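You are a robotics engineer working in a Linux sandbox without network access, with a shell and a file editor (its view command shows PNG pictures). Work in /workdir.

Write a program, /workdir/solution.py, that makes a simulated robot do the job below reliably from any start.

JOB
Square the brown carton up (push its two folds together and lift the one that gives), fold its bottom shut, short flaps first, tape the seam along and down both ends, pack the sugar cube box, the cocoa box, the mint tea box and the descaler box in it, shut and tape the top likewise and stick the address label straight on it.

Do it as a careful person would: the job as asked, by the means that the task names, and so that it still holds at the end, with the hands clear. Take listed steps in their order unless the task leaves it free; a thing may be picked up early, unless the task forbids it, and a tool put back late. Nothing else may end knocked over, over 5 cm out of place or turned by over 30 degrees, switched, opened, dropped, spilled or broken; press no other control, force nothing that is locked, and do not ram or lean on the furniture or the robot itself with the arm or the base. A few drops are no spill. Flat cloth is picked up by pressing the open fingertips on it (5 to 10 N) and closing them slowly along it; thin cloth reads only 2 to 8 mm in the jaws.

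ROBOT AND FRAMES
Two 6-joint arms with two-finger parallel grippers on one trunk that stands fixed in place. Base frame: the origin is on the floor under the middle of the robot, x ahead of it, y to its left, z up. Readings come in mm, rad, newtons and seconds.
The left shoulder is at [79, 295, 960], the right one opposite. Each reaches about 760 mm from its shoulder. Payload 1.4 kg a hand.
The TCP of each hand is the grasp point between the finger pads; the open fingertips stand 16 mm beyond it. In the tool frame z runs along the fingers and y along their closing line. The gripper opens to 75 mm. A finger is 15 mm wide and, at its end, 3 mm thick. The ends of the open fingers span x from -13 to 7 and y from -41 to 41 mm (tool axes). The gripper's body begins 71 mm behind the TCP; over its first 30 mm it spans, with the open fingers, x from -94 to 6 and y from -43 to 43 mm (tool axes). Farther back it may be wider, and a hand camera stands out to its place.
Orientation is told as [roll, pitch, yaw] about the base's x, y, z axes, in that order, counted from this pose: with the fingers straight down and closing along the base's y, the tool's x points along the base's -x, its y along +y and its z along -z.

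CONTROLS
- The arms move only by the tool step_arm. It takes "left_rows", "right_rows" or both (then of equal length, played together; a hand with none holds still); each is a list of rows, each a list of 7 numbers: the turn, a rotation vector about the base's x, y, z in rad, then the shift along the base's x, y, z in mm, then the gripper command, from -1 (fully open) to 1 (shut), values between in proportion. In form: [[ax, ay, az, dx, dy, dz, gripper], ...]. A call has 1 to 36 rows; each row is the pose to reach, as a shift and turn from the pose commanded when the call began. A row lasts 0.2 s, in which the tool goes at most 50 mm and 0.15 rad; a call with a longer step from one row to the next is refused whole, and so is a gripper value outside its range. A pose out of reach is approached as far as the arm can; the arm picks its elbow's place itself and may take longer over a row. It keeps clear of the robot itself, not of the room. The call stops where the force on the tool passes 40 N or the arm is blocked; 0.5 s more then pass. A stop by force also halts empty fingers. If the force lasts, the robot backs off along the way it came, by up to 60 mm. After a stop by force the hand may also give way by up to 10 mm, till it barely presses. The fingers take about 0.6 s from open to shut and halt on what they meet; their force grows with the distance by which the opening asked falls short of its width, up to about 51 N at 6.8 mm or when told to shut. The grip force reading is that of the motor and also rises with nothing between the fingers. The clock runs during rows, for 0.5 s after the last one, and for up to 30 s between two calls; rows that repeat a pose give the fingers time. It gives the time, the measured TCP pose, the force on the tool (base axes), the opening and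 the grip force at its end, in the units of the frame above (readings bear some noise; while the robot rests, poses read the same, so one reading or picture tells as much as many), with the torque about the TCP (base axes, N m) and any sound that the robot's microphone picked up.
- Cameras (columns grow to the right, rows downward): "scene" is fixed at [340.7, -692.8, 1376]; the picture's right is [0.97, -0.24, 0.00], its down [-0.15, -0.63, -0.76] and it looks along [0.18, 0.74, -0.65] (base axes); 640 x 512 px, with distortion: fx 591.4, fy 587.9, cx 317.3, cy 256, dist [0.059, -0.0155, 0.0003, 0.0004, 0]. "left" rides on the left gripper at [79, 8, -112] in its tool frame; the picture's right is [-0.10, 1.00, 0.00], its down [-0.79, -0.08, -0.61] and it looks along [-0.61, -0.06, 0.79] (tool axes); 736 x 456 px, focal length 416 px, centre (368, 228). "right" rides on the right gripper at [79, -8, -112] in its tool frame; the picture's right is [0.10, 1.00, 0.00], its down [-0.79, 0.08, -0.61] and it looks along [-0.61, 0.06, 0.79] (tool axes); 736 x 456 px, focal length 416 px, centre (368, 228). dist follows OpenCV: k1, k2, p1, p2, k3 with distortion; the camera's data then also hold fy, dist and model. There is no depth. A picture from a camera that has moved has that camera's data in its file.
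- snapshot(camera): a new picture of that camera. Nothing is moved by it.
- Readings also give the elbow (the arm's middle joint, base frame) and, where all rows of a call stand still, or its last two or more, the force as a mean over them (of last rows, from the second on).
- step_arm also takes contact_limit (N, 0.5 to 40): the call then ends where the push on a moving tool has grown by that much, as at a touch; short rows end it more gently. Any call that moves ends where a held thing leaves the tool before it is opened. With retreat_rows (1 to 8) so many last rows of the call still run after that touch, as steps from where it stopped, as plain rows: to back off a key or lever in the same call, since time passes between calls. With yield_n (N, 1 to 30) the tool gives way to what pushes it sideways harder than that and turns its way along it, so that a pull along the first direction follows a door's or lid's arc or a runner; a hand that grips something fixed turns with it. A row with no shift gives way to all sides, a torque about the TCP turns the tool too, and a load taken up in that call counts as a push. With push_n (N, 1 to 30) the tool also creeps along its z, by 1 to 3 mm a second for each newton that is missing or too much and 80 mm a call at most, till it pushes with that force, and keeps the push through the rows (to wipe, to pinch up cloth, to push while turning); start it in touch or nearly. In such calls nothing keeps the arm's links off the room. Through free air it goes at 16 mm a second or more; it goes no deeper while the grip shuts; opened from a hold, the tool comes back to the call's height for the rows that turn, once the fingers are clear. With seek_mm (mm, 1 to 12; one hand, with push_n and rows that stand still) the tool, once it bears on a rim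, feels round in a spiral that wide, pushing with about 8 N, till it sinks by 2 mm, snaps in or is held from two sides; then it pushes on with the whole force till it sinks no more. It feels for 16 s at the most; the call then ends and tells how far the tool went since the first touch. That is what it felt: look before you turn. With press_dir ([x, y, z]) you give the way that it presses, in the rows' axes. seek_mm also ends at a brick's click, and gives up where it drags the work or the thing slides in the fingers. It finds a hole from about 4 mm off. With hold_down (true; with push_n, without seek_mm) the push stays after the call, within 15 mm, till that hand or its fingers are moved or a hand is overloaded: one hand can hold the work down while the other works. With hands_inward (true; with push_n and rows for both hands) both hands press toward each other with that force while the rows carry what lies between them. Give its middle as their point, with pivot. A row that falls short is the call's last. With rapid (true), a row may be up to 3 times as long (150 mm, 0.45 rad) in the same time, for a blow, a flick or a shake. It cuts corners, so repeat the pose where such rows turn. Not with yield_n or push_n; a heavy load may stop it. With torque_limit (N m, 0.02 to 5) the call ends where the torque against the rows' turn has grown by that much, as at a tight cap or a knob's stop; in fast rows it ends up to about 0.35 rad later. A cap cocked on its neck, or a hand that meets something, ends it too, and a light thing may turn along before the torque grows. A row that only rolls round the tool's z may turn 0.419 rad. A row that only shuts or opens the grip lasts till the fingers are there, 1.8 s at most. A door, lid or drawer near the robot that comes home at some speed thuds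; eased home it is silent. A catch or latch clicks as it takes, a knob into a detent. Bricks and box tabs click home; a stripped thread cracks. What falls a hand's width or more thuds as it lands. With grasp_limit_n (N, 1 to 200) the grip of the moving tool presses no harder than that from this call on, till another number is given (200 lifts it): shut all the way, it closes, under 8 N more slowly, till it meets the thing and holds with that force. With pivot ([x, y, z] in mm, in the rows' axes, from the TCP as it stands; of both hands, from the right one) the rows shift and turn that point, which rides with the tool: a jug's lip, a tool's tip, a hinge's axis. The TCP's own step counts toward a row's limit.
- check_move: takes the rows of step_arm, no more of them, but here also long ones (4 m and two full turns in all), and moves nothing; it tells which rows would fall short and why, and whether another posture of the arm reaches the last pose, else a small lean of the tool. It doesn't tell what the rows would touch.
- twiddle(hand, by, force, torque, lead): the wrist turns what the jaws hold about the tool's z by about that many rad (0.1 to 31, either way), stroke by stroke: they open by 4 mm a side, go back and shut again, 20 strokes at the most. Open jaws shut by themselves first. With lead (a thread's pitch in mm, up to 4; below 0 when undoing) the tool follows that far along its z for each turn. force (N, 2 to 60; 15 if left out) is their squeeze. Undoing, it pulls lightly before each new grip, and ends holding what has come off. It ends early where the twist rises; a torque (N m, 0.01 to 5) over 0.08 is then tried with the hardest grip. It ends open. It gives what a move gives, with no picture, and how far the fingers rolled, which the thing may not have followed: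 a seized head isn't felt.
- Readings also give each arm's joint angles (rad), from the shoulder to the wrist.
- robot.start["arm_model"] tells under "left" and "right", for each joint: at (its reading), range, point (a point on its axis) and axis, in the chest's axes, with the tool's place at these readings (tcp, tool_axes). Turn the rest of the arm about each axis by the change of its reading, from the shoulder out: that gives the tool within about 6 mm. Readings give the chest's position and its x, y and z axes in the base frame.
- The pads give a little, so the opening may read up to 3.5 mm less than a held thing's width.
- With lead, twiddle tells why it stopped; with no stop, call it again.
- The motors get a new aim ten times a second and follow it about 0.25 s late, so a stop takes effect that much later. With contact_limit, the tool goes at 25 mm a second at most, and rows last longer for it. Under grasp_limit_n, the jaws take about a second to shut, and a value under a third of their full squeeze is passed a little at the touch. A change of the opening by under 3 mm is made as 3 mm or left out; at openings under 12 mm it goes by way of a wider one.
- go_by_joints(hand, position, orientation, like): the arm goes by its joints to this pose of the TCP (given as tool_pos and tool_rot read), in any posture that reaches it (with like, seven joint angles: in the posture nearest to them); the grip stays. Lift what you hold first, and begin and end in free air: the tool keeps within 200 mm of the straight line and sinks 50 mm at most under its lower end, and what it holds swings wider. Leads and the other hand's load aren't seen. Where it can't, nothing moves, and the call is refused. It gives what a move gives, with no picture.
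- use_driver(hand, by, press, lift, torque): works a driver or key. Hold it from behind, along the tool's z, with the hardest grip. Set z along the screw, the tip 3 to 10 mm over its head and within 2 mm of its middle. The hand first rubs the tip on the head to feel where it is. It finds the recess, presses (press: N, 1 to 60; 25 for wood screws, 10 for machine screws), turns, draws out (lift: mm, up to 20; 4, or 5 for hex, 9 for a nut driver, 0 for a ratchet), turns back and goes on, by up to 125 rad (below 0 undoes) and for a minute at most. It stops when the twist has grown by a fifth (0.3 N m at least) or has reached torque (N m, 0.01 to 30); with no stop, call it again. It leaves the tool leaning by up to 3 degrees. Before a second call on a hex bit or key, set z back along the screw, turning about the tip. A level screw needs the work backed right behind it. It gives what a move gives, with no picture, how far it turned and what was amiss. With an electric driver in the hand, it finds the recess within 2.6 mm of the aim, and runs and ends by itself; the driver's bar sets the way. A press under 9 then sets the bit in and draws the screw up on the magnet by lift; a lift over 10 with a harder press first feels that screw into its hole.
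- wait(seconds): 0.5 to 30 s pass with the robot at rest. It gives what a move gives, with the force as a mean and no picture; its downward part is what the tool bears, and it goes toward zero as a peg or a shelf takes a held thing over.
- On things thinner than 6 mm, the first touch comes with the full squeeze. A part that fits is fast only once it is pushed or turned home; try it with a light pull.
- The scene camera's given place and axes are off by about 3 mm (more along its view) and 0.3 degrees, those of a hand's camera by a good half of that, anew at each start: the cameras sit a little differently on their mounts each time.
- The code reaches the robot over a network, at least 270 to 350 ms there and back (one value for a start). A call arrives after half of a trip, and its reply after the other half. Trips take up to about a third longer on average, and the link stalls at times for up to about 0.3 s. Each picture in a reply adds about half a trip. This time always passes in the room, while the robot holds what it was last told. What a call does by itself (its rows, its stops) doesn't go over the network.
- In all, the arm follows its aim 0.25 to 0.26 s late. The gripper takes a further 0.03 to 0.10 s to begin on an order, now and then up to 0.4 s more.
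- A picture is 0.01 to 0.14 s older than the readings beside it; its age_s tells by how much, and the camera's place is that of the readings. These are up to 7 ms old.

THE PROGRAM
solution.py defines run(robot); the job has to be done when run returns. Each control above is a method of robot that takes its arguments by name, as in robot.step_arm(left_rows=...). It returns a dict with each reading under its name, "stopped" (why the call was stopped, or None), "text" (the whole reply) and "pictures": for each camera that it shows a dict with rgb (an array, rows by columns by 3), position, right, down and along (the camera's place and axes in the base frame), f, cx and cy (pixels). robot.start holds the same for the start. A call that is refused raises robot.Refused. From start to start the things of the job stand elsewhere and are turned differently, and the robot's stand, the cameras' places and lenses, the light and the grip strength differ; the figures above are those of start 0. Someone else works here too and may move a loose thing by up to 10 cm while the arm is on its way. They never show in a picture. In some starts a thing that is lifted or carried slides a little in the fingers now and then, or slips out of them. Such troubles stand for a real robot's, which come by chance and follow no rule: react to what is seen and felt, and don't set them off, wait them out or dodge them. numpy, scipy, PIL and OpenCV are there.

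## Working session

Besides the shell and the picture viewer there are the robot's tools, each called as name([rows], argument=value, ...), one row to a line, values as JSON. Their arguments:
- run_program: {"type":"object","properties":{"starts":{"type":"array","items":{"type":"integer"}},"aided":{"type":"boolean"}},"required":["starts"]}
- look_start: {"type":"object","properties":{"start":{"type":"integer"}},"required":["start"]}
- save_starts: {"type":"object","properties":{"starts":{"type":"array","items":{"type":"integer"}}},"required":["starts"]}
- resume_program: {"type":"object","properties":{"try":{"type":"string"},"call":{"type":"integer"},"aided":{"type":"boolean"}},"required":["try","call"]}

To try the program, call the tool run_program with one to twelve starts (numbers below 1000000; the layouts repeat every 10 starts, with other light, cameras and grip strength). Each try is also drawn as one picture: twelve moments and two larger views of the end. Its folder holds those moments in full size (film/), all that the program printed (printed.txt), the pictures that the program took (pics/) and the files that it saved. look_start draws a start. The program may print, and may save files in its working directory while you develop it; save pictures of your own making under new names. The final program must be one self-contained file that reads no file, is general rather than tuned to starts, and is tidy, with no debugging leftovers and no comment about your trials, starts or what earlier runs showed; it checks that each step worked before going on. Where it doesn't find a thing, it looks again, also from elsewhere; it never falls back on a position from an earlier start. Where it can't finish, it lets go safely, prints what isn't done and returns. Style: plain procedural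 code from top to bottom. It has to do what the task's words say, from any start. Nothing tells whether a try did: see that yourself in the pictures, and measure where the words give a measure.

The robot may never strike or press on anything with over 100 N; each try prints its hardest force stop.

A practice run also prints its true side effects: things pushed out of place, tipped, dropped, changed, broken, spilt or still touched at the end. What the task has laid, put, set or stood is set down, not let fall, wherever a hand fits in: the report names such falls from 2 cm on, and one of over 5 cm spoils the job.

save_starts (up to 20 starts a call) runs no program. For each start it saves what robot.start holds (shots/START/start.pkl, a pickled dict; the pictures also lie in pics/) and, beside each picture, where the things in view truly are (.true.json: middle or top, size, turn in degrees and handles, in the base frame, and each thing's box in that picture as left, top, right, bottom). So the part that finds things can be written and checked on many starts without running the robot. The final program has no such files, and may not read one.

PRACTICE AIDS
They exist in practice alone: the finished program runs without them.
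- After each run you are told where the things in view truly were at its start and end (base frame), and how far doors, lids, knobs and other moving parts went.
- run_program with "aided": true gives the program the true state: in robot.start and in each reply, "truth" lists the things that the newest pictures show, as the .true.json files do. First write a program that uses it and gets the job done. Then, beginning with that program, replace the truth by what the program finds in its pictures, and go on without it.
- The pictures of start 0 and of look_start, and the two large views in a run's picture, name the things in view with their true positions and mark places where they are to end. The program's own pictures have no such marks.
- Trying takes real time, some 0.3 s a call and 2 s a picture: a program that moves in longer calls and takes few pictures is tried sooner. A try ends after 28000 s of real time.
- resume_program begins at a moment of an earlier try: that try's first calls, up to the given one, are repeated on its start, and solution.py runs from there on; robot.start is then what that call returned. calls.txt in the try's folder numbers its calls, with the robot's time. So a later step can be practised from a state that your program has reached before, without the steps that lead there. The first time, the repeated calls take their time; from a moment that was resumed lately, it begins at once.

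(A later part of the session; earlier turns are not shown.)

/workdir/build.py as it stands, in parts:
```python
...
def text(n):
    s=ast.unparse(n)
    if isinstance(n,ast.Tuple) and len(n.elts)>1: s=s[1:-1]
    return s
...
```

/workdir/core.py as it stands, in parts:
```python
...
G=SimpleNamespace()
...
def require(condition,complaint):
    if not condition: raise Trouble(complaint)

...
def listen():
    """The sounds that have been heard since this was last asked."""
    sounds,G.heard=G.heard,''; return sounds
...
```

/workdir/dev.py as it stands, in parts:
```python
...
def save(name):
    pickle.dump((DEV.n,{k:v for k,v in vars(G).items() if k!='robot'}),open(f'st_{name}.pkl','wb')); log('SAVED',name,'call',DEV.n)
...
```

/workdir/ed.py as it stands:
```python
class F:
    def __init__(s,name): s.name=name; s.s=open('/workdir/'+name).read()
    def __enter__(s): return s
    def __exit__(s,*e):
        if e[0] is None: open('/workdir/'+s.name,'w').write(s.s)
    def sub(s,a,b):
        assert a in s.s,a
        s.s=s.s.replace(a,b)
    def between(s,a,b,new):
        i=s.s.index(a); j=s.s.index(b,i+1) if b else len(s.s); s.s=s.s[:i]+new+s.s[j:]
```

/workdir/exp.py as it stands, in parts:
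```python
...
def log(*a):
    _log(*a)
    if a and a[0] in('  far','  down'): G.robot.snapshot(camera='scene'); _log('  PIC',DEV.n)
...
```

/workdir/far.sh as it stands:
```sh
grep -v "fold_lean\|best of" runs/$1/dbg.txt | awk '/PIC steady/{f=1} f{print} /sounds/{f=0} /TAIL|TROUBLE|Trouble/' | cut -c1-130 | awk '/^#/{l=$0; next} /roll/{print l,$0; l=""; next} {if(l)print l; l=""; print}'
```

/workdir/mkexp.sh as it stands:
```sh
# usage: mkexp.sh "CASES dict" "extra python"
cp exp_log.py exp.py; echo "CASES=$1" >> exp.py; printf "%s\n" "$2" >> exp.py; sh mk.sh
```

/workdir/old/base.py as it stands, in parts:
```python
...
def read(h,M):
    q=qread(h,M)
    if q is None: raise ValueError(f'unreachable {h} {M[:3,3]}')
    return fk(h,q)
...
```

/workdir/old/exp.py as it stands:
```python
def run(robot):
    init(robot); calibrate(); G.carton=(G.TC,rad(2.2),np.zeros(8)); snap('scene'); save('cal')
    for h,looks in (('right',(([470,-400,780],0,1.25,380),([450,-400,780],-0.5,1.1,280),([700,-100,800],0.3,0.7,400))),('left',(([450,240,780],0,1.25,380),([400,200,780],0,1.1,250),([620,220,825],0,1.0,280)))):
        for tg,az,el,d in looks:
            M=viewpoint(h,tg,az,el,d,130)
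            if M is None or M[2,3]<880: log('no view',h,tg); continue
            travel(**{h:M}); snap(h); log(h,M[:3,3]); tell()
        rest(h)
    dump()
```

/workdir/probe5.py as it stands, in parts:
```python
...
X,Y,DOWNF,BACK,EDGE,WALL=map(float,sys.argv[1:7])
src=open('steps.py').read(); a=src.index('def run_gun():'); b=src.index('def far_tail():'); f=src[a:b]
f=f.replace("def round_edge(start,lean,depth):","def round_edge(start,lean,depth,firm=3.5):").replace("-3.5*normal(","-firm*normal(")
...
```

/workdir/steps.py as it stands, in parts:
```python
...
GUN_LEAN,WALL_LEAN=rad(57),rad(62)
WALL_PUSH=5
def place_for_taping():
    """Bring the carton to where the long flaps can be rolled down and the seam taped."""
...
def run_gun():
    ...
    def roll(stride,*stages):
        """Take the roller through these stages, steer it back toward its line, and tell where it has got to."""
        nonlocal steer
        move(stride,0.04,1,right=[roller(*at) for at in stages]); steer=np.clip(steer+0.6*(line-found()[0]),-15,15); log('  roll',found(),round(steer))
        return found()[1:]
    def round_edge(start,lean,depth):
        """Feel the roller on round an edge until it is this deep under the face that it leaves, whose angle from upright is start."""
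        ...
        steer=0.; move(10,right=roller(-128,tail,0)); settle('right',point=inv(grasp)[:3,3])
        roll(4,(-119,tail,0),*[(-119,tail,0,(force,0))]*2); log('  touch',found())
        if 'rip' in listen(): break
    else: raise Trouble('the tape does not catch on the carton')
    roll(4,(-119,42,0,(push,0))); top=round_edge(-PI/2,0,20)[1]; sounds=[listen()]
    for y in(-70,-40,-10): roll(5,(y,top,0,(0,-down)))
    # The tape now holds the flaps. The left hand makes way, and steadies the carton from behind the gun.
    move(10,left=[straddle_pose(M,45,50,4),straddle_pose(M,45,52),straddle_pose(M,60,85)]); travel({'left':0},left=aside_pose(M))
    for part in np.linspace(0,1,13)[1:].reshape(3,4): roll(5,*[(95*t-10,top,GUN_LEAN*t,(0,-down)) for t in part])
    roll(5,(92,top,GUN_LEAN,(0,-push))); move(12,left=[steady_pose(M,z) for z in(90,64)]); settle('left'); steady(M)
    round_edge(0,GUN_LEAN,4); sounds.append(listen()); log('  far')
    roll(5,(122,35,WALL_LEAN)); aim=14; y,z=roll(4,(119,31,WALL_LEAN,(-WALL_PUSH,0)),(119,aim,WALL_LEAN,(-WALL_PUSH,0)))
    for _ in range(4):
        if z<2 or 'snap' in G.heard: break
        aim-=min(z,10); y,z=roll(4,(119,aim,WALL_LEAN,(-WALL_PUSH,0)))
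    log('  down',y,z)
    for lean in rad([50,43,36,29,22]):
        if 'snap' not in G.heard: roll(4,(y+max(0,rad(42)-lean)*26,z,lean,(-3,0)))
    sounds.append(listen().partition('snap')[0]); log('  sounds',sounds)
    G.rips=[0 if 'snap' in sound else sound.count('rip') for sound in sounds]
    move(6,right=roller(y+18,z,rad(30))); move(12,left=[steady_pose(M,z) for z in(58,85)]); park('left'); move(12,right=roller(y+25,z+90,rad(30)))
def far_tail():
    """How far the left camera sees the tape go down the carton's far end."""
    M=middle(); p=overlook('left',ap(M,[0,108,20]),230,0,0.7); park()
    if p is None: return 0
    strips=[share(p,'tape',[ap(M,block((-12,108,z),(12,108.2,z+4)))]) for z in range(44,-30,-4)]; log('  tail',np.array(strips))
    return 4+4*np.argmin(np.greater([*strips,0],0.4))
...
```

```bash
cd /workdir; ls runs/195_start1015/pics | grep png | tr '\n' ' '; grep -n "seam\|tail" runs/195_start1015/dbg.txt | cut -c1-200; python3 - <<'E'
from PIL import Image
import numpy as np,glob,re
fs=sorted(glob.glob('runs/195_start1015/pics/*.png')); sc=[f for f in fs if 'scene' in f]; lf=[f for f in fs if 'left' in f]
W=Image.new('RGB',(1600,1200))
def g(f): return Image.fromarray((255*(np.array(Image.open(f).convert('RGB'))/255.)**0.7).astype('u1'))
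print(sc[4:7],lf[-1])
for k,f in enumerate(sc[4:7]): W.paste(g(f).crop((180,100,420,280)).resize((800,600),Image.LANCZOS),(k%2*800,k//2*600))
W.paste(g(lf[-1]),(800,600)); W.save('tmp/m.png')
E
```

```text
253_scene.png 262_scene.png 264_right.png 276_left.png 278_scene.png 292_scene.png 315_scene.png 321_scene.png 328_scene.png 398_scene.png 399_scene.png 401_left.png 2:== 9 tape the seam 0s 21:04:59
214:  seam [1. 1. 1. 1. 1. 1. 1. 1. 1. 1. 1. 1. 1.]
217:  tail [1.  1.  1.  1.  1.  1.  1.  1.  1.  1.  1.  1.  1.  1.  0.7 0.  0.  0.  0. ]
227:    require(far>1 or far and far_tail()>30,'the tape does not go down the far end')
['runs/195_start1015/pics/315_scene.png', 'runs/195_start1015/pics/321_scene.png', 'runs/195_start1015/pics/328_scene.png'] runs/195_start1015/pics/401_left.png
```

View /workdir/tmp/m.png

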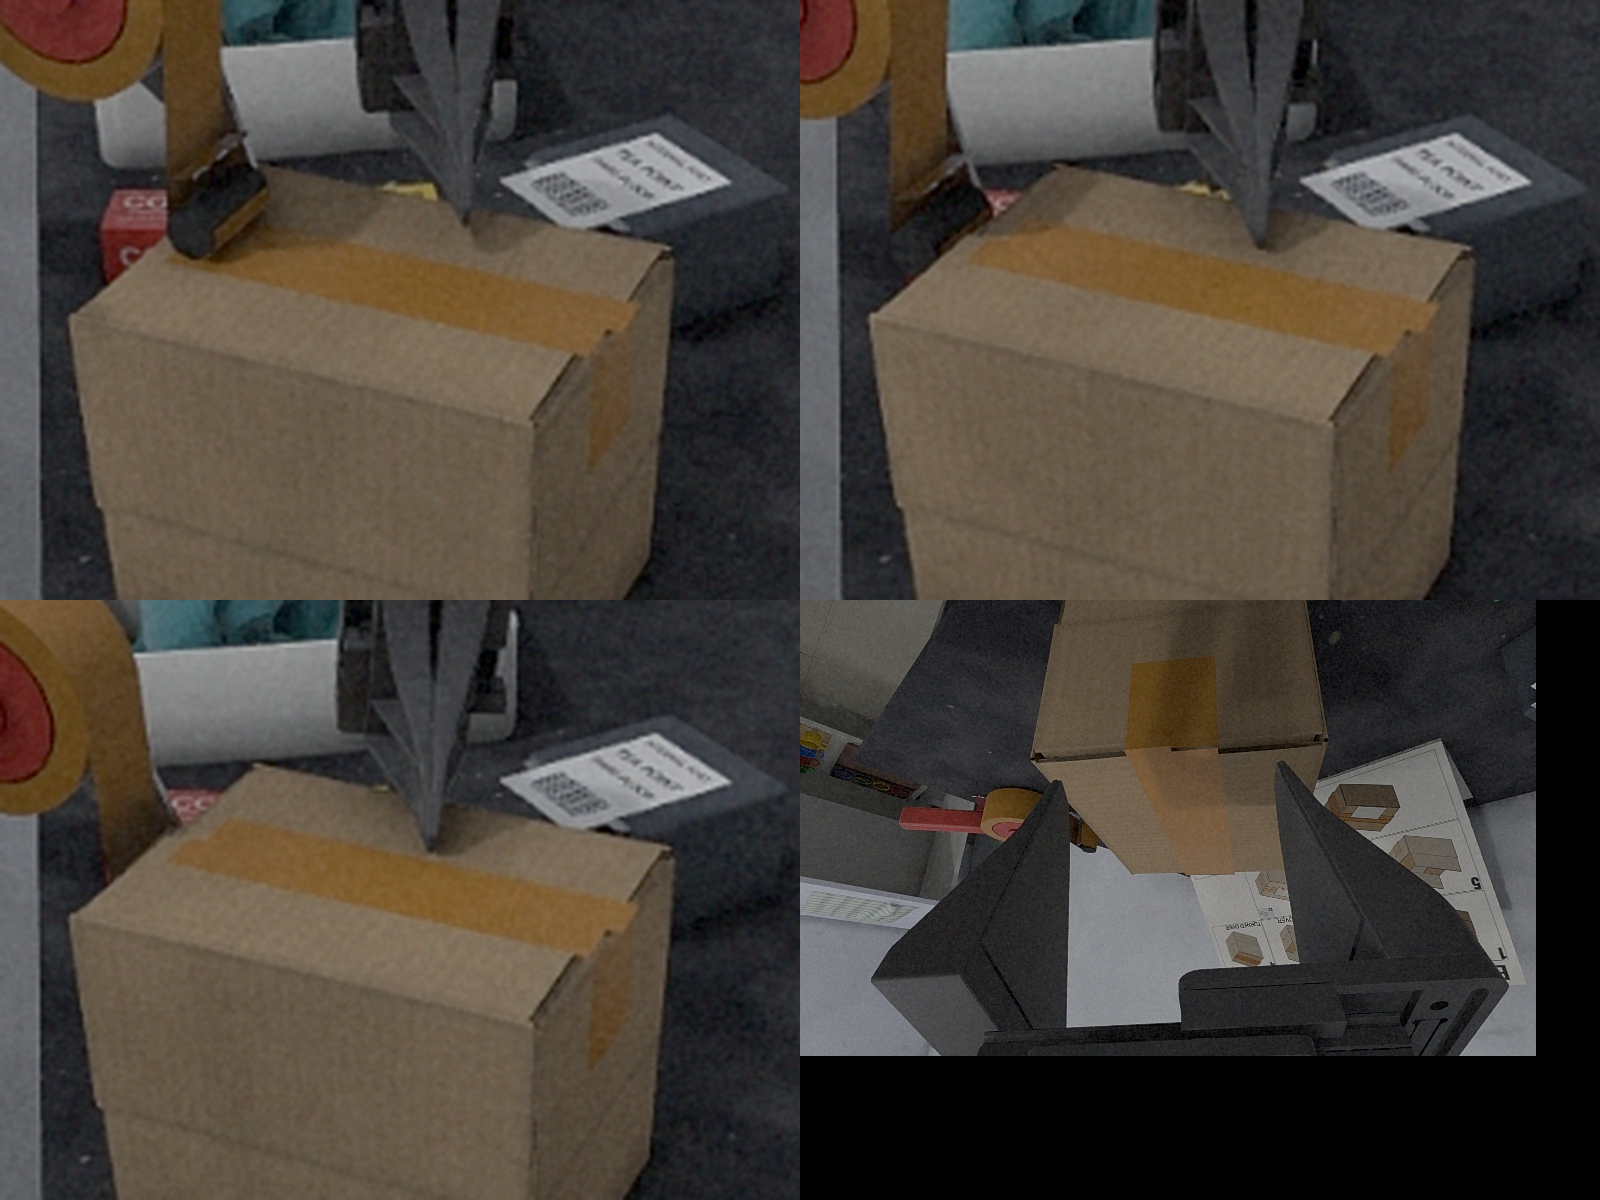

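```bash
cd /workdir; cat tmp/lean2.py | head -60; python3 - <<'E'
from PIL import Image,ImageDraw
import numpy as np,glob,re,json
def g(f): return Image.fromarray((255*(np.array(Image.open(f).convert('RGB'))/255.)**0.65).astype('u1'))
ims=[]
for d in sorted(glob.glob('runs/187_start*')):
    t=open(d+'/dbg.txt').read(); ns=[int(x) for x in re.findall(r'PIC steady (\d+)',t)]; tails=re.findall(r'TAIL (\d+)',t)
    calls=[l.split() for l in open(d+'/calls.txt') if l[0].isdigit()]
    fs=sorted(glob.glob(d+'/pics/*.png'),key=lambda f:int(f.split('/')[-1].split('_')[0])); fs=[f for f in fs if not f.split('/')[-1].startswith('000')]
    snaps=[int(c[0]) for c in calls if c[-1]=='snapshot']
    print(d,len(fs),len(snaps),ns,tails)
    for k,n in enumerate(ns[:2] if '1015' not in d and '1017' not in d else ns[:1]):
        if n in snaps and len(fs)==len(snaps):
            i=g(fs[snaps.index(n)]).crop((170,105,330,265)).resize((320,320),Image.LANCZOS); ImageDraw.Draw(i).text((3,3),f'{d[9:]} {k}',fill=(255,255,0)); ims.append(i)
W=Image.new('RGB',(1600,1280))
for k,i in enumerate(ims): W.paste(i,(k%5*320,k//5*320))
W.save('tmp/m.png')
E
```

```text
import re,glob,sys,numpy as np
num=lambda s: np.array([float(x) for x in s.split()])
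rows=[]
for d in sorted(sum((glob.glob(f'runs/{p}*') for p in sys.argv[1:]),[])):
    try: L=open(d+'/dbg.txt').read().split('\n')
    except: continue
    st=None; seq=None; row=None; c=None
    for l in L:
        if l.startswith('== '): st=l.split()[1]
        m=re.match(r'\s+SEE carton \[([^\]]*)\] (\S+) sk (\d+)',l)
        if m:
            c1=num(m[1]); h1=float(m[2])
            if row is not None:
                ey=np.array([np.cos(hd),np.sin(hd),0]); row.update(dy=(c1-c)@ey,dh=h1-np.degrees(hd),sk=int(m[3])); rows.append(row); row=None
            c=c1; hd=np.radians(h1)
        m=re.match(r'#\d+ t=\S+ ([RL]) \[([^\]]*)\] e=\[([^\]]*)\] F=\[([^\]]*)\] w=([\d.]*)',l)
        if m:
            if m[1]=='R': e=num(m[3]); F=num(m[4]); w=float(m[5])
            else: eL=num(m[3]); FL=num(m[4])
        m=re.match(r'\s+gun aside (\S+)',l)
        if m: aside=int(m[1])
        m=re.match(r'\s+roll \[([^\]]*)\] (\S+)',l)
        if m and seq is not None:
            ey=np.array([np.cos(hd),np.sin(hd),0]); seq.append((*num(m[1]),-e@ey*-1,F@ey,float(m[2])))
        if l.startswith('  touch'): near=num(re.search(r'\[([^\]]*)\]',l)[1])[1]; seq=None
        if l.startswith('  far'): seq=[]
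        if l.startswith('  down'): s=np.array(seq[1:]).mean(0); fl=FL[2]
        if l.startswith('  sounds'):
            row=dict(far=eval(l[9:])[2].count('rip'),run=d[5:],st=st,aside=aside,near=near,y=s[1],e=s[3],F=s[4],steer=s[5],FL=fl,hd=np.degrees(hd),x=c[0],w=w)
import pickle; pickle.dump(rows,open('tmp/rows.pkl','wb'))
keys=['aside','near','y','e','F','steer','FL','hd','x','w','dy','dh','sk']
print(keys)
for r in rows:
    if r['far']<2: print(r['far'],r['run'],r['st'],*['%.1f'%r[k] for k in keys])
for st in('9','21'):
    A=np.array([[r[k] for k in keys] for r in rows if r['far']>1 and r['st']==st]); print(st,len(A))
    for q in(2,10,50,90,98): print('  q',q,*['%.1f'%v for v in np.percentile(A,q,0)])
runs/187_start1012 113 113 [286, 589] ['60', '80']
runs/187_start1015 116 116 [264, 362, 455, 552, 653] ['4', '4', '4', '4', '24']
runs/187_start1017 112 112 [326] ['4', '24', '4', '20']
runs/187_start132 114 114 [256, 613] ['60', '80']
runs/187_start133 111 111 [268, 595] ['60', '80']
runs/187_start135 126 126 [322, 662] ['64', '80']
runs/187_start136 112 112 [277, 605] ['60', '80']
runs/187_start137 119 119 [323, 656] ['64', '80']
runs/187_start139 107 107 [234, 555] ['64', '80']
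runs/187_start147 115 115 [275, 621] ['68', '80']
```

View /workdir/tmp/m.png

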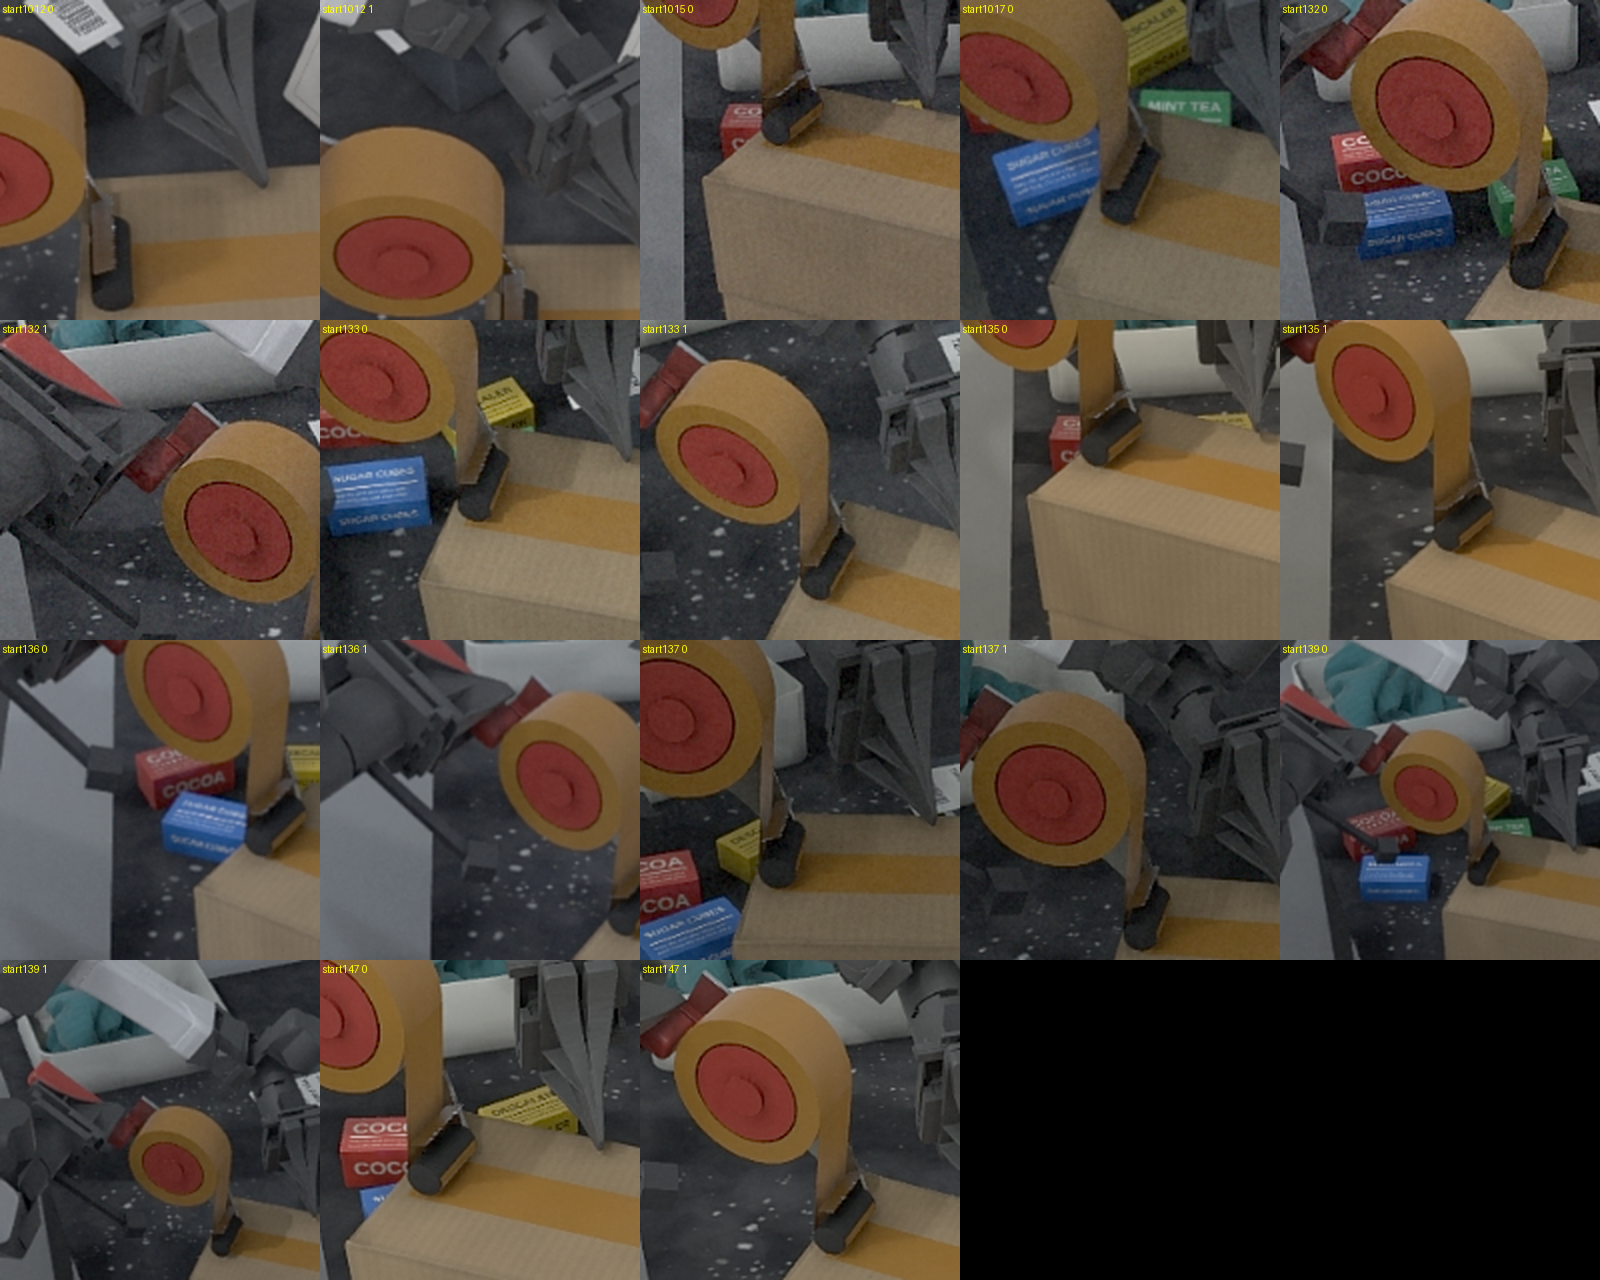

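```bash
cd /workdir; python3 - <<'E'
import re,glob,collections
C=collections.Counter(); X=[]
for d in glob.glob('runs/18[0-7]_start*')+glob.glob('runs/17[0-9]_start*'):
    try: t=open(d+'/dbg.txt').read()
    except: continue
    for m in re.finditer(r'\n  far\n(.*?)\n  down(.*?)\n  sounds ([^\n]*)',t,re.S):
        C[m[1].count('rip'),eval(m[3])[2].count('rip')]+=1
print(sorted(C.items()))
E
python3 - <<'E'
from ed import F
with F('steps.py') as f:
    f.sub("WALL_PUSH=5\n","")
    f.sub("""    for part in np.linspace(0,1,13)[1:].reshape(3,4): roll""","""    line-=3
    for part in np.linspace(0,1,13)[1:].reshape(3,4): roll""")
    f.sub("""    roll(5,(122,35,WALL_LEAN)); aim=14; y,z=roll(4,(119,31,WALL_LEAN,(-WALL_PUSH,0)),(119,aim,WALL_LEAN,(-WALL_PUSH,0)))
    for _ in range(4):
        if z<2 or 'snap' in G.heard: break
        aim-=min(z,10); y,z=roll(4,(119,aim,WALL_LEAN,(-WALL_PUSH,0)))
    log('  down',y,z)
""","""    # Tape only comes off while the roller is over the seam. If it stays silent, the far end is gone over again a little to one side.
    for line in line+np.array([0,-13,13,-22]):
        roll(5,(123,32,WALL_LEAN)); aim=14; y,z=roll(4,(119,29,WALL_LEAN,(-push,0)),(119,aim,WALL_LEAN,(-push,0)))
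        for _ in range(4):
            if z<2 or 'snap' in G.heard: break
            aim-=min(z,10); y,z=roll(4,(119,aim,WALL_LEAN,(-push,0)))
        log('  down',y,z,line,G.heard)
        if 'snap' in G.heard or G.heard.count('rip')>1: break
        listen(); roll(5,(126,aim,WALL_LEAN))
""")
    f.sub("require(far>1 or far and far_tail()>30,","require(far>1 or far_tail()>40,")
E
grep -n "WALL_PUSH" *.py | grep -v "probe\|_v2\|exp\|solution"; sh mkexp.sh "{'187_start1015/st_8':9}" "RETRY=0"
```

```text
[((0, 0), 3), ((1, 1), 5), ((2, 2), 16), ((3, 2), 9), ((3, 3), 25), ((4, 3), 10), ((4, 4), 1)]
```

resume_program(try="187_start1015", call=205)

```text
start 1015: the program ran to its end; ended at 855 s after 112 calls; force stops 0; side effects: none; picture: runs/196_start1015/film.png
truly, at the start (base frame, mm): brown carton middle [508.0, -119.0, 752.0], turned -74.0 degrees; sugar cube box middle [424.0, 153.0, 768.0], turned 20.0 degrees; brown carton inside top [465.0, -131.0, 828.0], turned -74.0 degrees; cocoa box middle [412.0, 259.0, 770.0], turned -13.0 degrees; mint tea box middle [537.0, 156.0, 770.0], turned -15.0 degrees; descaler box middle [534.0, 264.0, 765.0], turned -2.0 degrees; address label middle [668.0, 182.0, 825.0], turned -69.0 degrees; brown carton left bottom flap middle [418.0, -113.0, 758.0], turned to 0.0 degrees (shut 90.0, open 0.0); brown carton front bottom flap middle [423.0, -143.0, 752.0], turned to 0.0 degrees (shut 90.0, open 0.0); brown carton left wall middle [500.0, -90.0, 758.0], turned to 2.0 degrees (shut 90.0, open 0.0); brown carton back bottom flap middle [464.0, -287.0, 761.0], turned to 0.0 degrees (shut 90.0, open 0.0); brown carton right bottom flap middle [477.0, -315.0, 754.0], turned to -0.0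 degrees (shut 90.0, open 0.0); brown carton back wall middle [550.0, -263.0, 761.0], turned to 178.0 degrees (shut 90.0, open 0.0); brown carton left top flap middle [582.0, -66.0, 758.0], turned to 0.0 degrees (shut 90.0, open 0.0); brown carton front top flap middle [594.0, -94.0, 752.0], turned to 0.0 degrees (shut 90.0, open 0.0); brown carton right wall middle [558.0, -292.0, 754.0], turned to 2.0 degrees (shut 90.0, open 0.0)
truly, at the end (base frame, mm): brown carton middle [456.0, -154.0, 876.0], turned -31.0 degrees; brown carton inside top [495.0, -88.0, 921.0], turned -31.0 degrees; cocoa box middle [412.0, 259.0, 770.0], turned -13.0 degrees; descaler box middle [534.0, 264.0, 765.0], turned -2.0 degrees; address label middle [668.0, 182.0, 825.0], turned -69.0 degrees; teal t-shirt middle [488.0, 492.0, 799.0], its own corners (two of the hem, then the upper outer ends) [[495.0, 400.0, 758.0], [470.0, 503.0, 757.0], [611.0, 412.0, 767.0], [428.0, 425.0, 756.0]], the middle of its top edge [519.0, 601.0, 759.0], 12% lying open; kit crate middle [510.0, 501.0, 792.0], turned 0.0 degrees; red tape gun middle [516.0, -512.0, 779.0], turned 41.0 degrees
truly, parts that move: brown carton left bottom flap turns from 90 (shut) to 0 (open) degrees: 0 at the start, 0 to 94.7 on the way, 94.6 at the end; brown carton front bottom flap turns from 90 (shut) to 0 (open) degrees: 0 at the start, 0 to 90.5 on the way, 90.2 at the end; brown carton left wall turns from 90 (shut) to 0 (open) degrees: 2 at the start, 2 to 88.4 on the way, 88.4 at the end; brown carton back bottom flap turns from 90 (shut) to 0 (open) degrees: 0 at the start, 0 to 90.7 on the way, 90.6 at the end; brown carton right bottom flap turns from 90 (shut) to 0 (open) degrees: -0 at the start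, -0 to 99.9 on the way, 99.6 at the end; brown carton back wall turns from 90 (shut) to 0 (open) degrees: 178 at the start, 91.6 to 178 on the way, 91.6 at the end; brown carton left top flap turns from 90 (shut) to 0 (open) degrees: 0 at the start, 0 to 1.2 on the way, 1 at the end; brown carton front top flap turns from 90 (shut) to 0 (open) degrees: 0 at the start, 0 to 1 on the way, 0.7 at the end
```

```bash
cd /workdir; sh far.sh 196_start1015 | cut -c1-150 | head -60
```

```text
  PIC steady 262
#264 t=735 R [ 309.4   60.5 1064.7] e=[ 5.2 -2.9 36.7] F=[-1.4 -3.1 -0.3] w=21.8;    roll [ 1.2 91.5 57.2] 7
#265 t=737 R [ 305.8   61.9 1065.2] e=[ 6.1 -1.6 35.7] F=[ 2.4  2.6 -2.1] w=21.8;    roll [ 1.3 95.4 57.3] 5
#266 t=738 R [ 298.7   63.4 1064.4] e=[ 3.4 -0.1 34.2] F=[ 2.4  3.4 -1.6] w=21.8;    roll [ -0.1 102.   56.6] 3
#267 t=739 R [ 291.8   65.6 1064.6] e=[ 2.8 -0.2 34.3] F=[ 3.1  3.3 -1.1] w=21.8;    roll [ -1.7 109.1  56.4] 2
#268 t=740 R [ 284.3   69.3 1061.6] e=[ 1.4  0.  30.6] F=[-1.7 -2.6 -1.4] w=21.8;    roll [ -3.3 121.6  49.1] 2
  far
  PIC 269
#270 t=743 R [ 270.2   81.1 1033.4] e=[-2.1 -0.1  6.8] F=[ 0.  -0.8 -1.5] w=21.8;    roll [  1.6 125.6  36.7] 0
#271 t=747 R [ 274.9   73.3 1017.5] e=[-19.1  15.5  13.1] F=[-5.4  3.2 -1.2] w=21.8; ['heard: rip']   roll [ -5.5 114.6  24.8] 1
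#272 t=748 R [ 275.8   74.9 1005.7] e=[-19.   16.   11.2] F=[-4.8  3.4  0.9] w=21.8;    roll [ -4.8 114.3  13.7] 2
#273 t=750 R [276.3  75.8 996.2] e=[-19.2  16.2  11.7] F=[-4.9  3.3 -1.1] w=21.8;    roll [ -3.4 114.3   4.3] 3
#274 t=751 R [276.7  76.8 991.9] e=[-19.   17.   11.8] F=[-5.2  2.8 -0.8] w=21.8;    roll [ -2.6 114.2   0.5] 2
  down 114.24907429965089 0.4868379734747208 -3  rip
  PIC 275
#276 t=754 R [267.5  83.  992. ] e=[-2.2  0.2  7.8] F=[ 0.4 -1.6 -4.4] w=21.8;    roll [  2.2 127.7  -3.1] -1
#277 t=758 R [ 262.5   66.2 1032. ] e=[-0.4 -1.6  5.5] F=[ 2.   0.2 -7.2] w=21.8;    roll [-16.2 123.1  36.2] -1
#278 t=761 R [ 270.4   60.1 1016.7] e=[-15.2  13.   12.4] F=[-3.9  3.3 -0.6] w=21.8; ['heard: rip']   roll [-22.2 109.6  26. ] 3
#279 t=763 R [ 271.5   63.1 1003.9] e=[-16.5  13.1   9.5] F=[-4.1  1.6 -0.8] w=21.8;    roll [-18.8 110.   13.8] 5
#280 t=764 R [272.2  65.1 994.5] e=[-16.8  13.9  10.1] F=[-4.2  2.5 -1.4] w=21.8;    roll [-16.5 110.3   4.6] 5
#281 t=766 R [272.4  65.4 989.3] e=[-16.8  14.1   9.4] F=[-3.8  2.1 -0.5] w=21.8;    roll [-16.3 110.2  -0.3] 5
  down 110.22472274644915 -0.3351170000144492 -16  rip
  PIC 282
#283 t=769 R [262.1  73.8 990.8] e=[-1.9 -0.6  6.8] F=[ 0.8 -2.5 -2.9] w=21.8; ['heard: rip']   roll [ -8.9 127.2  -4.6] 1
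#284 t=772 R [ 277.3   88.6 1031.9] e=[-1.3 -2.2  5.2] F=[-0.6  0.2 -8.1] w=21.8;    roll [ 10.1 122.8  36.9] 1
#285 t=775 R [ 285.6   83.1 1016.4] e=[-16.8  13.9  11.4] F=[-4.8  2.5 -0.5] w=21.8;    roll [  4.6 110.2  25.5] 4
#286 t=777 R [ 286.2   85.7 1006. ] e=[-18.2  14.   11. ] F=[-4.2  2.2 -0.7] w=21.8;    roll [  7.6 110.7  15.8] 6
#287 t=779 R [287.   87.3 996.2] e=[-18.3  14.6  11.2] F=[-4.1  3.1 -1.2] w=21.8;    roll [ 10.1 110.6   6.3] 5
#288 t=780 R [286.9  87.5 990.2] e=[-18.3  14.9  11.7] F=[-3.8  2.6 -1.3] w=21.8;    roll [ 10.8 110.9   0.2] 5
  down 110.86412915300724 0.1946388722316783 10  rip
  PIC 289
#290 t=783 R [277.4  93.9 988.2] e=[-1.  -1.8  6. ] F=[ 0.8 -2.9 -3.3] w=21.8;    roll [ 15.5 125.5  -6.5] 2
#291 t=787 R [ 258.1   61.5 1034.3] e=[-1.2 -1.   7.8] F=[ 1.7  4.1 -5.5] w=21.8;    roll [-21.7 124.4  37.9] 0
#292 t=790 R [ 265.6   52.2 1014.4] e=[-14.7  12.   10.2] F=[-4.5  2.8 -1.8] w=21.8; ['heard: rip, rip']   roll [-33.  109.2  23.8] 5
#293 t=792 R [ 268.    56.2 1002.6] e=[-15.4  12.4   8.3] F=[-4.7  1.6 -1.9] w=21.8;    roll [-27.  108.9  12.8] 6
#294 t=794 R [268.2  57.6 994.3] e=[-15.9  12.8  10.1] F=[-3.5  2.1 -0.4] w=21.8;    roll [-25.2 109.4   4.5] 6
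#295 t=795 R [268.3  57.8 990.5] e=[-15.9  13.   10.8] F=[-3.7  2.7 -0.7] w=21.8;    roll [-24.8 109.5   0.6] 6
  down 109.51149770707306 0.5842143386541494 -25  rip, rip
  PIC 296
#297 t=799 R [ 293.3   41.  1027.1] e=[-14.7   9.7   3.1] F=[-3.2  2.1 -8.1] w=21.8; ['heard: rip']   roll [-20.5 109.7   3.7] 3
#298 t=802 R [ 306.8   29.7 1043.2] e=[-15.7  11.3   3.5] F=[-1.9  2.8 -6.7] w=21.8;    roll [-20.3 109.7   6.4] 0
#299 t=804 R [ 318.9   16.8 1056.1] e=[-17.1  10.6   2.8] F=[-3.1  3.2 -7.1] w=21.8; ['heard: snap']   roll [-22.3 112.3   7.4] -1
  sounds [' rip, rip rip', ' rip rip rip rip, rip rip, rip rip rip', ' rip, rip rip ']
  TAIL 64
```

```bash
cd /workdir; for r in 194 195 196; do grep "SEE carton" runs/${r}_start1015/dbg.txt | cut -c1-90; echo; done; python3 tmp/lean2.py 187_ 17 18[0-5]_ 2>&1 | tail -24
```

```text
  SEE carton [497. -87. 877.] 147 sk 87 [44 97 43 85  0  0  0  0]
  SEE carton [491. -86. 877.] 146 sk 88 [44 97 43 85  0  0  0  0]
  SEE carton [491. -86. 877.] 146 sk 88 [43 97 43 85  0  0  0  0]
  SEE carton [492. -85. 877.] 145 sk 88 [90 90 90 90  0  0  0  0]
  SEE carton [502. -94. 877.] 148 sk 88 [90 90 90 90  0  0  0  0]

  SEE carton [497. -86. 877.] 147 sk 87 [44 97 43 85  0  0  0  0]
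  SEE carton [493. -86. 877.] 146 sk 87 [44 97 43 85  0  0  0  0]
  SEE carton [493. -86. 877.] 146 sk 87 [43 97 43 85  0  0  0  0]
  SEE carton [492. -86. 877.] 147 sk 87 [90 90 90 90  0  0  0  0]
  SEE carton [491. -85. 877.] 147 sk 87 [90 90 90 90  0  0  0  0]

  SEE carton [497. -87. 877.] 147 sk 87 [44 97 43 85  0  0  0  0]
  SEE carton [492. -86. 877.] 146 sk 88 [44 97 43 85  0  0  0  0]
  SEE carton [492. -87. 877.] 146 sk 88 [43 97 43 85  0  0  0  0]
  SEE carton [493. -84. 877.] 146 sk 88 [90 90 90 90  0  0  0  0]
  SEE carton [498. -91. 877.] 149 sk 88 [90 90 90 90  0  0  0  0]

['aside', 'near', 'y', 'e', 'F', 'steer', 'FL', 'hd', 'x', 'w', 'dy', 'dh', 'sk']
1 180_start123 9 -11.0 -114.4 104.0 16.6 3.0 11.0 13.6 143.0 472.0 21.8 -11.4 5.0 87.0
1 180_start138 9 4.0 -115.1 113.1 20.4 4.9 6.0 12.7 147.0 475.0 21.8 -8.0 4.0 87.0
0 187_start1015 9 7.0 -110.3 112.2 22.3 3.9 3.8 11.7 146.0 493.0 21.8 -7.2 4.0 87.0
1 187_start1015 9 7.0 -110.6 80.3 1.2 1.0 8.0 12.2 146.0 492.0 21.8 0.0 0.0 87.0
0 187_start1015 9 7.0 -110.1 111.3 21.2 5.3 4.8 10.7 145.0 495.0 21.8 -7.3 3.0 87.0
0 187_start1015 9 7.0 -110.7 110.5 21.8 4.9 5.0 12.3 145.0 494.0 21.8 -7.0 2.0 87.0
1 187_start1015 9 7.0 -110.2 108.9 20.2 4.1 6.8 10.6 144.0 481.0 21.8 -8.7 3.0 87.0
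1 187_start1017 9 10.0 -111.5 111.2 22.1 4.5 5.7 12.0 144.0 498.0 21.9 -24.3 1.0 87.0
9 30
  q 2 -6.0 -117.0 108.6 18.6 3.7 -0.8 11.6 142.6 470.7 21.7 -10.7 0.0 86.6
  q 10 -0.3 -116.0 109.7 19.5 3.9 0.7 11.9 143.9 473.8 21.8 -8.8 1.0 87.0
  q 50 5.0 -114.8 112.7 21.6 4.9 2.5 12.7 145.0 488.0 21.8 -4.5 2.0 87.0
  q 90 8.1 -112.1 114.6 24.3 5.5 4.4 14.2 147.0 493.0 21.9 -0.5 3.1 88.0
  q 98 9.4 -111.0 115.8 24.9 5.6 5.8 14.7 147.0 493.8 21.9 0.0 5.0 88.4
21 31
  q 2 -13.8 -117.2 107.6 20.7 3.3 -1.5 8.4 136.6 477.6 21.8 -11.0 -0.4 88.2
  q 10 -7.0 -116.5 110.8 22.8 3.7 1.0 8.7 137.0 492.0 21.8 -9.0 0.0 89.0
  q 50 4.0 -114.4 114.1 26.1 5.0 3.0 9.4 141.0 516.0 21.8 -1.4 0.0 89.0
  q 90 8.0 -111.5 118.0 28.2 5.5 7.7 10.2 143.0 525.0 21.9 0.1 1.0 89.0
  q 98 8.4 -110.2 119.4 28.8 6.0 10.2 10.8 147.0 530.6 21.9 0.5 2.4 90.0
```

```bash
cd /workdir; python3 - <<'E'
from ed import F
with F('steps.py') as f:
    f.sub("    for line in line+np.array([0,-13,13,-22]):","    for line in line+np.array([-2,-15,-27,12]):")
    f.sub("        listen(); roll(5,(126,aim,WALL_LEAN))","        roll(5,(126,aim,WALL_LEAN)); partly|='rip' in listen()")
    f.sub("round_edge(0,GUN_LEAN,4); sounds.append(listen()); log('  far')","round_edge(0,GUN_LEAN,4); sounds.append(listen()); partly=False; log('  far')")
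    f.sub("    G.rips=[0 if 'snap' in sound else sound.count('rip') for sound in sounds]\n","    near,along,far=(0 if 'snap' in sound else sound.count('rip') for sound in sounds); G.rips=[near,along,max(far,partly)]\n")
    f.sub("require(far>1 or far_tail()>40,","require(far>1 or far and far_tail()>36,")
E
sh mkexp.sh "{'187_start1017/st_8':9}" "RETRY=1"
```

```text
(no output)
```

resume_program(try="187_start1017", call=269)

```text
start 1017: the program ran to its end; ended at 937 s after 91 calls; force stops 0; side effects: none; picture: runs/197_start1017/film.png
truly, at the start (base frame, mm): sugar cube box middle [405.0, 127.0, 768.0], turned 2.0 degrees; brown carton inside top [484.0, -26.0, 828.0], turned -98.0 degrees; cocoa box middle [400.0, 220.0, 770.0], turned -14.0 degrees; mint tea box middle [521.0, 132.0, 770.0], turned -21.0 degrees; descaler box middle [526.0, 240.0, 765.0], turned 16.0 degrees; address label middle [688.0, 152.0, 825.0], turned -100.0 degrees; brown carton back bottom flap middle [419.0, -168.0, 761.0], turned to 0.0 degrees (shut 90.0, open 0.0); brown carton front bottom flap middle [440.0, -20.0, 752.0], turned to 0.0 degrees (shut 90.0, open 0.0); brown carton left bottom flap middle [448.0, 9.0, 758.0], turned to 0.0 degrees (shut 90.0, open 0.0); brown carton right bottom flap middle [418.0, -199.0, 754.0], turned to -0.0 degrees (shut 90.0, open 0.0); brown carton back wall middle [507.0, -181.0, 761.0], turned to 178.0 degrees (shut 90.0, open 0.0); brown carton left wall middle [532.0, -3.0, 758.0], turned to 2.0 degrees (shut 90.0, open 0.0); brown carton right wall middle [502.0, -211.0, 754.0], turned to 2.0 degrees (shut 90.0, open 0.0); teal t-shirt middle [487.0, 493.0, 799.0], its own corners (two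 of the hem, then the upper outer ends) [[495.0, 400.0, 758.0], [469.0, 503.0, 757.0], [611.0, 412.0, 767.0], [428.0, 425.0, 756.0]], the middle of its top edge [519.0, 601.0, 759.0], 12% lying open; kit crate middle [510.0, 501.0, 792.0], turned 0.0 degrees; brown carton back top flap middle [594.0, -194.0, 761.0], turned to 0.0 degrees (shut 90.0, open 0.0)
truly, at the end (base frame, mm): brown carton middle [457.0, -142.0, 876.0], turned -34.0 degrees; sugar cube box middle [405.0, 127.0, 768.0], turned 2.0 degrees; brown carton inside top [500.0, -78.0, 921.0], turned -34.0 degrees; cocoa box middle [400.0, 220.0, 770.0], turned -14.0 degrees; mint tea box middle [521.0, 132.0, 770.0], turned -21.0 degrees; descaler box middle [526.0, 240.0, 765.0], turned 16.0 degrees; address label middle [688.0, 152.0, 825.0], turned -100.0 degrees; teal t-shirt middle [487.0, 493.0, 799.0], its own corners (two of the hem, then the upper outer ends) [[495.0, 400.0, 758.0], [469.0, 503.0, 757.0], [611.0, 412.0, 767.0], [428.0, 425.0, 756.0]], the middle of its top edge [519.0, 601.0, 759.0], 12% lying open; kit crate middle [510.0, 501.0, 792.0], turned 0.0 degrees; red tape gun middle [513.0, -496.0, 779.0], turned 63.0 degrees
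truly, parts that move: brown carton back bottom flap turns from 90 (shut) to 0 (open) degrees: 0 at the start, -1.5 to 90.6 on the way, 90.6 at the end; brown carton front bottom flap turns from 90 (shut) to 0 (open) degrees: 0 at the start, -1.5 to 90.6 on the way, 90.3 at the end; brown carton left bottom flap turns from 90 (shut) to 0 (open) degrees: 0 at the start, 0 to 163.9 on the way, 99.7 at the end; brown carton right bottom flap turns from 90 (shut) to 0 (open) degrees: -0 at the start, -0 to 165 on the way, 100.3 at the end; brown carton back wall turns from 90 (shut) to 0 (open) degrees: 178 at the start, 45 to 178 on the way, 92.6 at the end; brown carton left wall turns from 90 (shut) to 0 (open) degrees: 2 at the start, 2 to 135 on the way, 87.4 at the end; brown carton right wall turns from 90 (shut) to 0 (open) degrees: 2 at the start, 2 to 135 on the way, 87.4 at the end; brown carton back top flap turns from 90 (shut) to 0 (open) degrees: 0 at the start, -0.1 to 0.9 on the way, 0.9 at the end
```

```bash
cd /workdir; sh far.sh 197_start1017 | cut -c1-150 | head -60; cat runs/197_start1017/printed.txt | grep Could
```

```text
  PIC steady 320
#322 t=850 R [ 324.6   79.2 1065.4] e=[ 4.8 -2.  35.8] F=[-0.7 -2.5 -0.7] w=21.9;    roll [ 1.5 92.9 56.7] 6
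#323 t=851 R [ 319.1   80.5 1065.9] e=[ 4.2 -1.2 35.7] F=[ 3.9  5.7 -0.9] w=21.9;    roll [ 1.4 97.6 57.4] 4
#324 t=853 R [ 312.1   82.8 1065.6] e=[ 2.4  0.4 34. ] F=[ 2.   3.3 -1.5] w=21.9; ['heard: rip']   roll [  0.3 105.   56.5] 2
#325 t=854 R [ 301.3   87.8 1058.7] e=[-1.6  2.6 26.9] F=[ 1.3  1.8 -1.7] w=21.9;    roll [ -3.9 121.4  45. ] 2
  far
  PIC 326
#327 t=856 R [ 285.6   99.  1030.9] e=[-1.7 -0.5  4.2] F=[ 0.2  0.  -1.9] w=21.9;    roll [ -1.9 125.   34.3] 0
#328 t=860 R [ 292.9   90.  1011.1] e=[-16.6  14.1   6.7] F=[-2.7  2.2 -0.2] w=21.9; ['heard: rip']   roll [-10.2 111.3  18.7] 3
#329 t=862 R [ 294.5   91.9 1000.9] e=[-17.1  13.7   6.5] F=[-2.7  2.2 -0.8] w=21.9;    roll [ -7.5 111.    8.7] 5
#330 t=863 R [295.   93.2 991.5] e=[-17.5  13.8   5.7] F=[-4.3  2.7 -1. ] w=21.9;    roll [ -6.8 111.1  -0.4] 6
  down 111.11001837734739 -0.410477129479375 -5  rip
  PIC 331
#332 t=866 R [285.7 103.5 992.9] e=[-1.5 -0.8  2.8] F=[-0.4 -3.6 -2.5] w=21.9; ['heard: rip']   roll [  2.  127.1  -3. ] 2
#333 t=869 R [ 277.    89.3 1029.8] e=[-2.3  0.6  3.1] F=[ 2.1  3.5 -6.2] w=21.9;    roll [-14.1 126.1  33.2] 0
#334 t=873 R [ 284.3   78.8 1009.9] e=[-16.3  13.6   5.8] F=[-2.4  2.  -0.9] w=21.9; ['heard: rip']   roll [-24.6 111.   18.2] 3
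#335 t=874 R [ 285.8   81.5 1000.3] e=[-17.4  13.4   6.1] F=[-3.6  1.7 -0.9] w=21.9; ['heard: rip']   roll [-21.1 110.6   9.6] 5
#336 t=876 R [287.4  83.4 990. ] e=[-16.9  14.    5.5] F=[-3.6  1.8 -1. ] w=21.9; ['heard: rip']   roll [-19.  110.2  -0.2] 6
  down 110.16457857822226 -0.20742500114336337 -18  rip rip rip
  PIC 337
#338 t=880 R [ 312.    66.  1024.6] e=[-14.9  10.1   2.5] F=[-2.4  2.3 -7.3] w=21.9;    roll [-13.1 110.9   0.4] 3
#339 t=882 R [ 325.2   53.4 1039.7] e=[-15.3  11.1   2.3] F=[-4.2  1.7 -6.8] w=21.9;    roll [-15.2 111.5   1.5] 1
#340 t=885 R [ 337.4   42.9 1052.7] e=[-16.6  12.6   2.3] F=[-2.1  3.2 -7.6] w=21.9; ['heard: snap']   roll [-15.  114.9   3.2] 0
  sounds [' rip, rip rip', ' rip rip rip rip, rip rip, rip rip, rip rip', ' rip rip rip ']
  TAIL 60
```

```bash
cd /workdir; for b in 17 18; do cat runs/${b}[0-9]_start*/printed.txt | grep "^Could not" | sed 's/(.*//' | sort | uniq -c | sort -rn | head -24; ls -d runs/${b}[0-9]_start* | wc -l; done; grep -l "one piece\|cover the seam\|not catch" runs/1[678][0-9]_start*/printed.txt | xargs grep -c "one piece\|cover the seam\|not catch"
```

```text
      3 Could not tape the seam: the tape gun has slid in the fingers.
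      2 Could not pack the sugar cube box: the sugar cube box is not where it was.
      2 Could not pack the sugar cube box: a move was cut short 
      2 Could not fold the short bottom flaps: the carton is not to be seen.
      2 Could not fold the short bottom flaps: a short flap has not gone down.
      1 Could not turn the bottom up: the carton is not where it was.
      1 Could not tape the seam: the roller does not go round an edge.
      1 Could not tape the seam: a move was cut short 
      1 Could not stick the label on: the carton is not where it was.
      1 Could not pack the mint tea box: the mint tea box is not where it was.
      1 Could not pack the cocoa box: the cocoa box is not where it was.
      1 Could not open the carton: the carton is not where it was.
      1 Could not open the carton: a move was cut short 
      1 Could not fold the short bottom flaps: a move was cut short 
21
     14 Could not tape the seam: the tape does not go down the far end.
      3 Could not tape the seam: the tape gun has slid in the fingers.
      3 Could not tape the seam: the carton does not slide to its place.
      3 Could not tape the seam: a move was cut short 
      3 Could not pack the descaler box: the descaler box is not where it was.
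      2 Could not turn the tape gun: the tape gun is not to be seen from near.
      2 Could not tape the seam: a pose is out of reach of the right arm.
      2 Could not stick the label on: the carton is not where it was.
      2 Could not pack the mint tea box: the mint tea box is not where it was.
      2 Could not open the carton: a move was cut short 
      2 Could not fold the short top flaps: a short flap has not stayed down.
      1 Could not tape the seam: the tape did not run off in one piece.
      1 Could not tape the seam: test.
      1 Could not put the tape gun back: the tape gun is not back in its place.
      1 Could not pack the sugar cube box: the sugar cube box is not where it was.
      1 Could not pack the sugar cube box: a move was cut short 
      1 Could not pack the descaler box: a move was cut short 
39
1
```

```bash
cd /workdir; grep -l "one piece" runs/1[5678][0-9]_start*/printed.txt; grep -c "did not run off\|does not cover the seam\|does not catch" runs/1[45678][0-9]_start*/printed.txt | grep -v ":0"; grep -h "  sounds" runs/1[5678][0-9]_start*/dbg.txt | python3 -c "
import sys,collections
C=collections.Counter()
for l in sys.stdin:
    s=eval(l[9:]); C[s[0].count('rip'),s[1].count('rip'),'snap' in s[0]+s[1]]+=1
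print(sorted(C.items()))"; grep -h "  touch" -c runs/1[78][0-9]_start*/dbg.txt | sort | uniq -c;  python3 build.py; python3 lint.py; diff final.py final_v2.py
```

```text
runs/159_start1002/printed.txt
runs/186_start1012/printed.txt
runs/142_start62/printed.txt:1
runs/142_start69/printed.txt:1
runs/159_start1002/printed.txt:1
runs/186_start1012/printed.txt:1
[((1, 8, False), 1), ((1, 9, False), 1), ((2, 8, False), 5), ((2, 9, False), 25), ((2, 10, False), 16), ((2, 11, False), 2), ((3, 7, False), 1), ((3, 8, False), 8), ((3, 9, False), 50), ((3, 10, False), 36), ((3, 11, False), 2), ((4, 9, False), 1)]
     15 0
      3 1
     29 2
      2 3
      1 5
3034 lines; too long: []
unused top []
undefined []
G stored only set()
346c346
<             for h in SIDE if G.last['stopped'] else paths:
---
>             for h in paths:
2555d2554
<     line -= 3
2564,2576c2563,2567
<     partly = False
<     # Tape only comes off while the roller is over the seam. If it stays silent, the far end is gone over again a little
<     # to one side.
<     for line in line + np.array([-2, -15, -27, 12]):
<         roll(5, (123, 32, WALL_LEAN))
<         aim = 14
<         y, z = roll(4, (119, 29, WALL_LEAN, (-push, 0)), (119, aim, WALL_LEAN, (-push, 0)))
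<         for _ in range(4):
<             if z < 2 or 'snap' in G.heard:
<                 break
<             aim -= min(z, 10)
<             y, z = roll(4, (119, aim, WALL_LEAN, (-push, 0)))
<         if 'snap' in G.heard or G.heard.count('rip') > 1:
---
>     roll(5, (122, 35, WALL_LEAN))
>     aim = 14
>     y, z = roll(4, (119, 31, WALL_LEAN, (-push, 0)), (119, aim, WALL_LEAN, (-push, 0)))
>     for _ in range(4):
>         if z < 2 or 'snap' in G.heard:
2578,2579c2569,2570
<         roll(5, (126, aim, WALL_LEAN))
<         partly |= 'rip' in listen()
---
>         aim -= min(z, 10)
>         y, z = roll(4, (119, aim, WALL_LEAN, (-push, 0)))
2584,2585c2575
<     near, along, far = (0 if 'snap' in sound else sound.count('rip') for sound in sounds)
<     G.rips = [near, along, max(far, partly)]
---
>     G.rips = [0 if 'snap' in sound else sound.count('rip') for sound in sounds]
2617c2607
<     require(far > 1 or (far and far_tail() > 36), 'the tape does not go down the far end')
---
>     require(far > 1 or (far and far_tail() > 30), 'the tape does not go down the far end')
```

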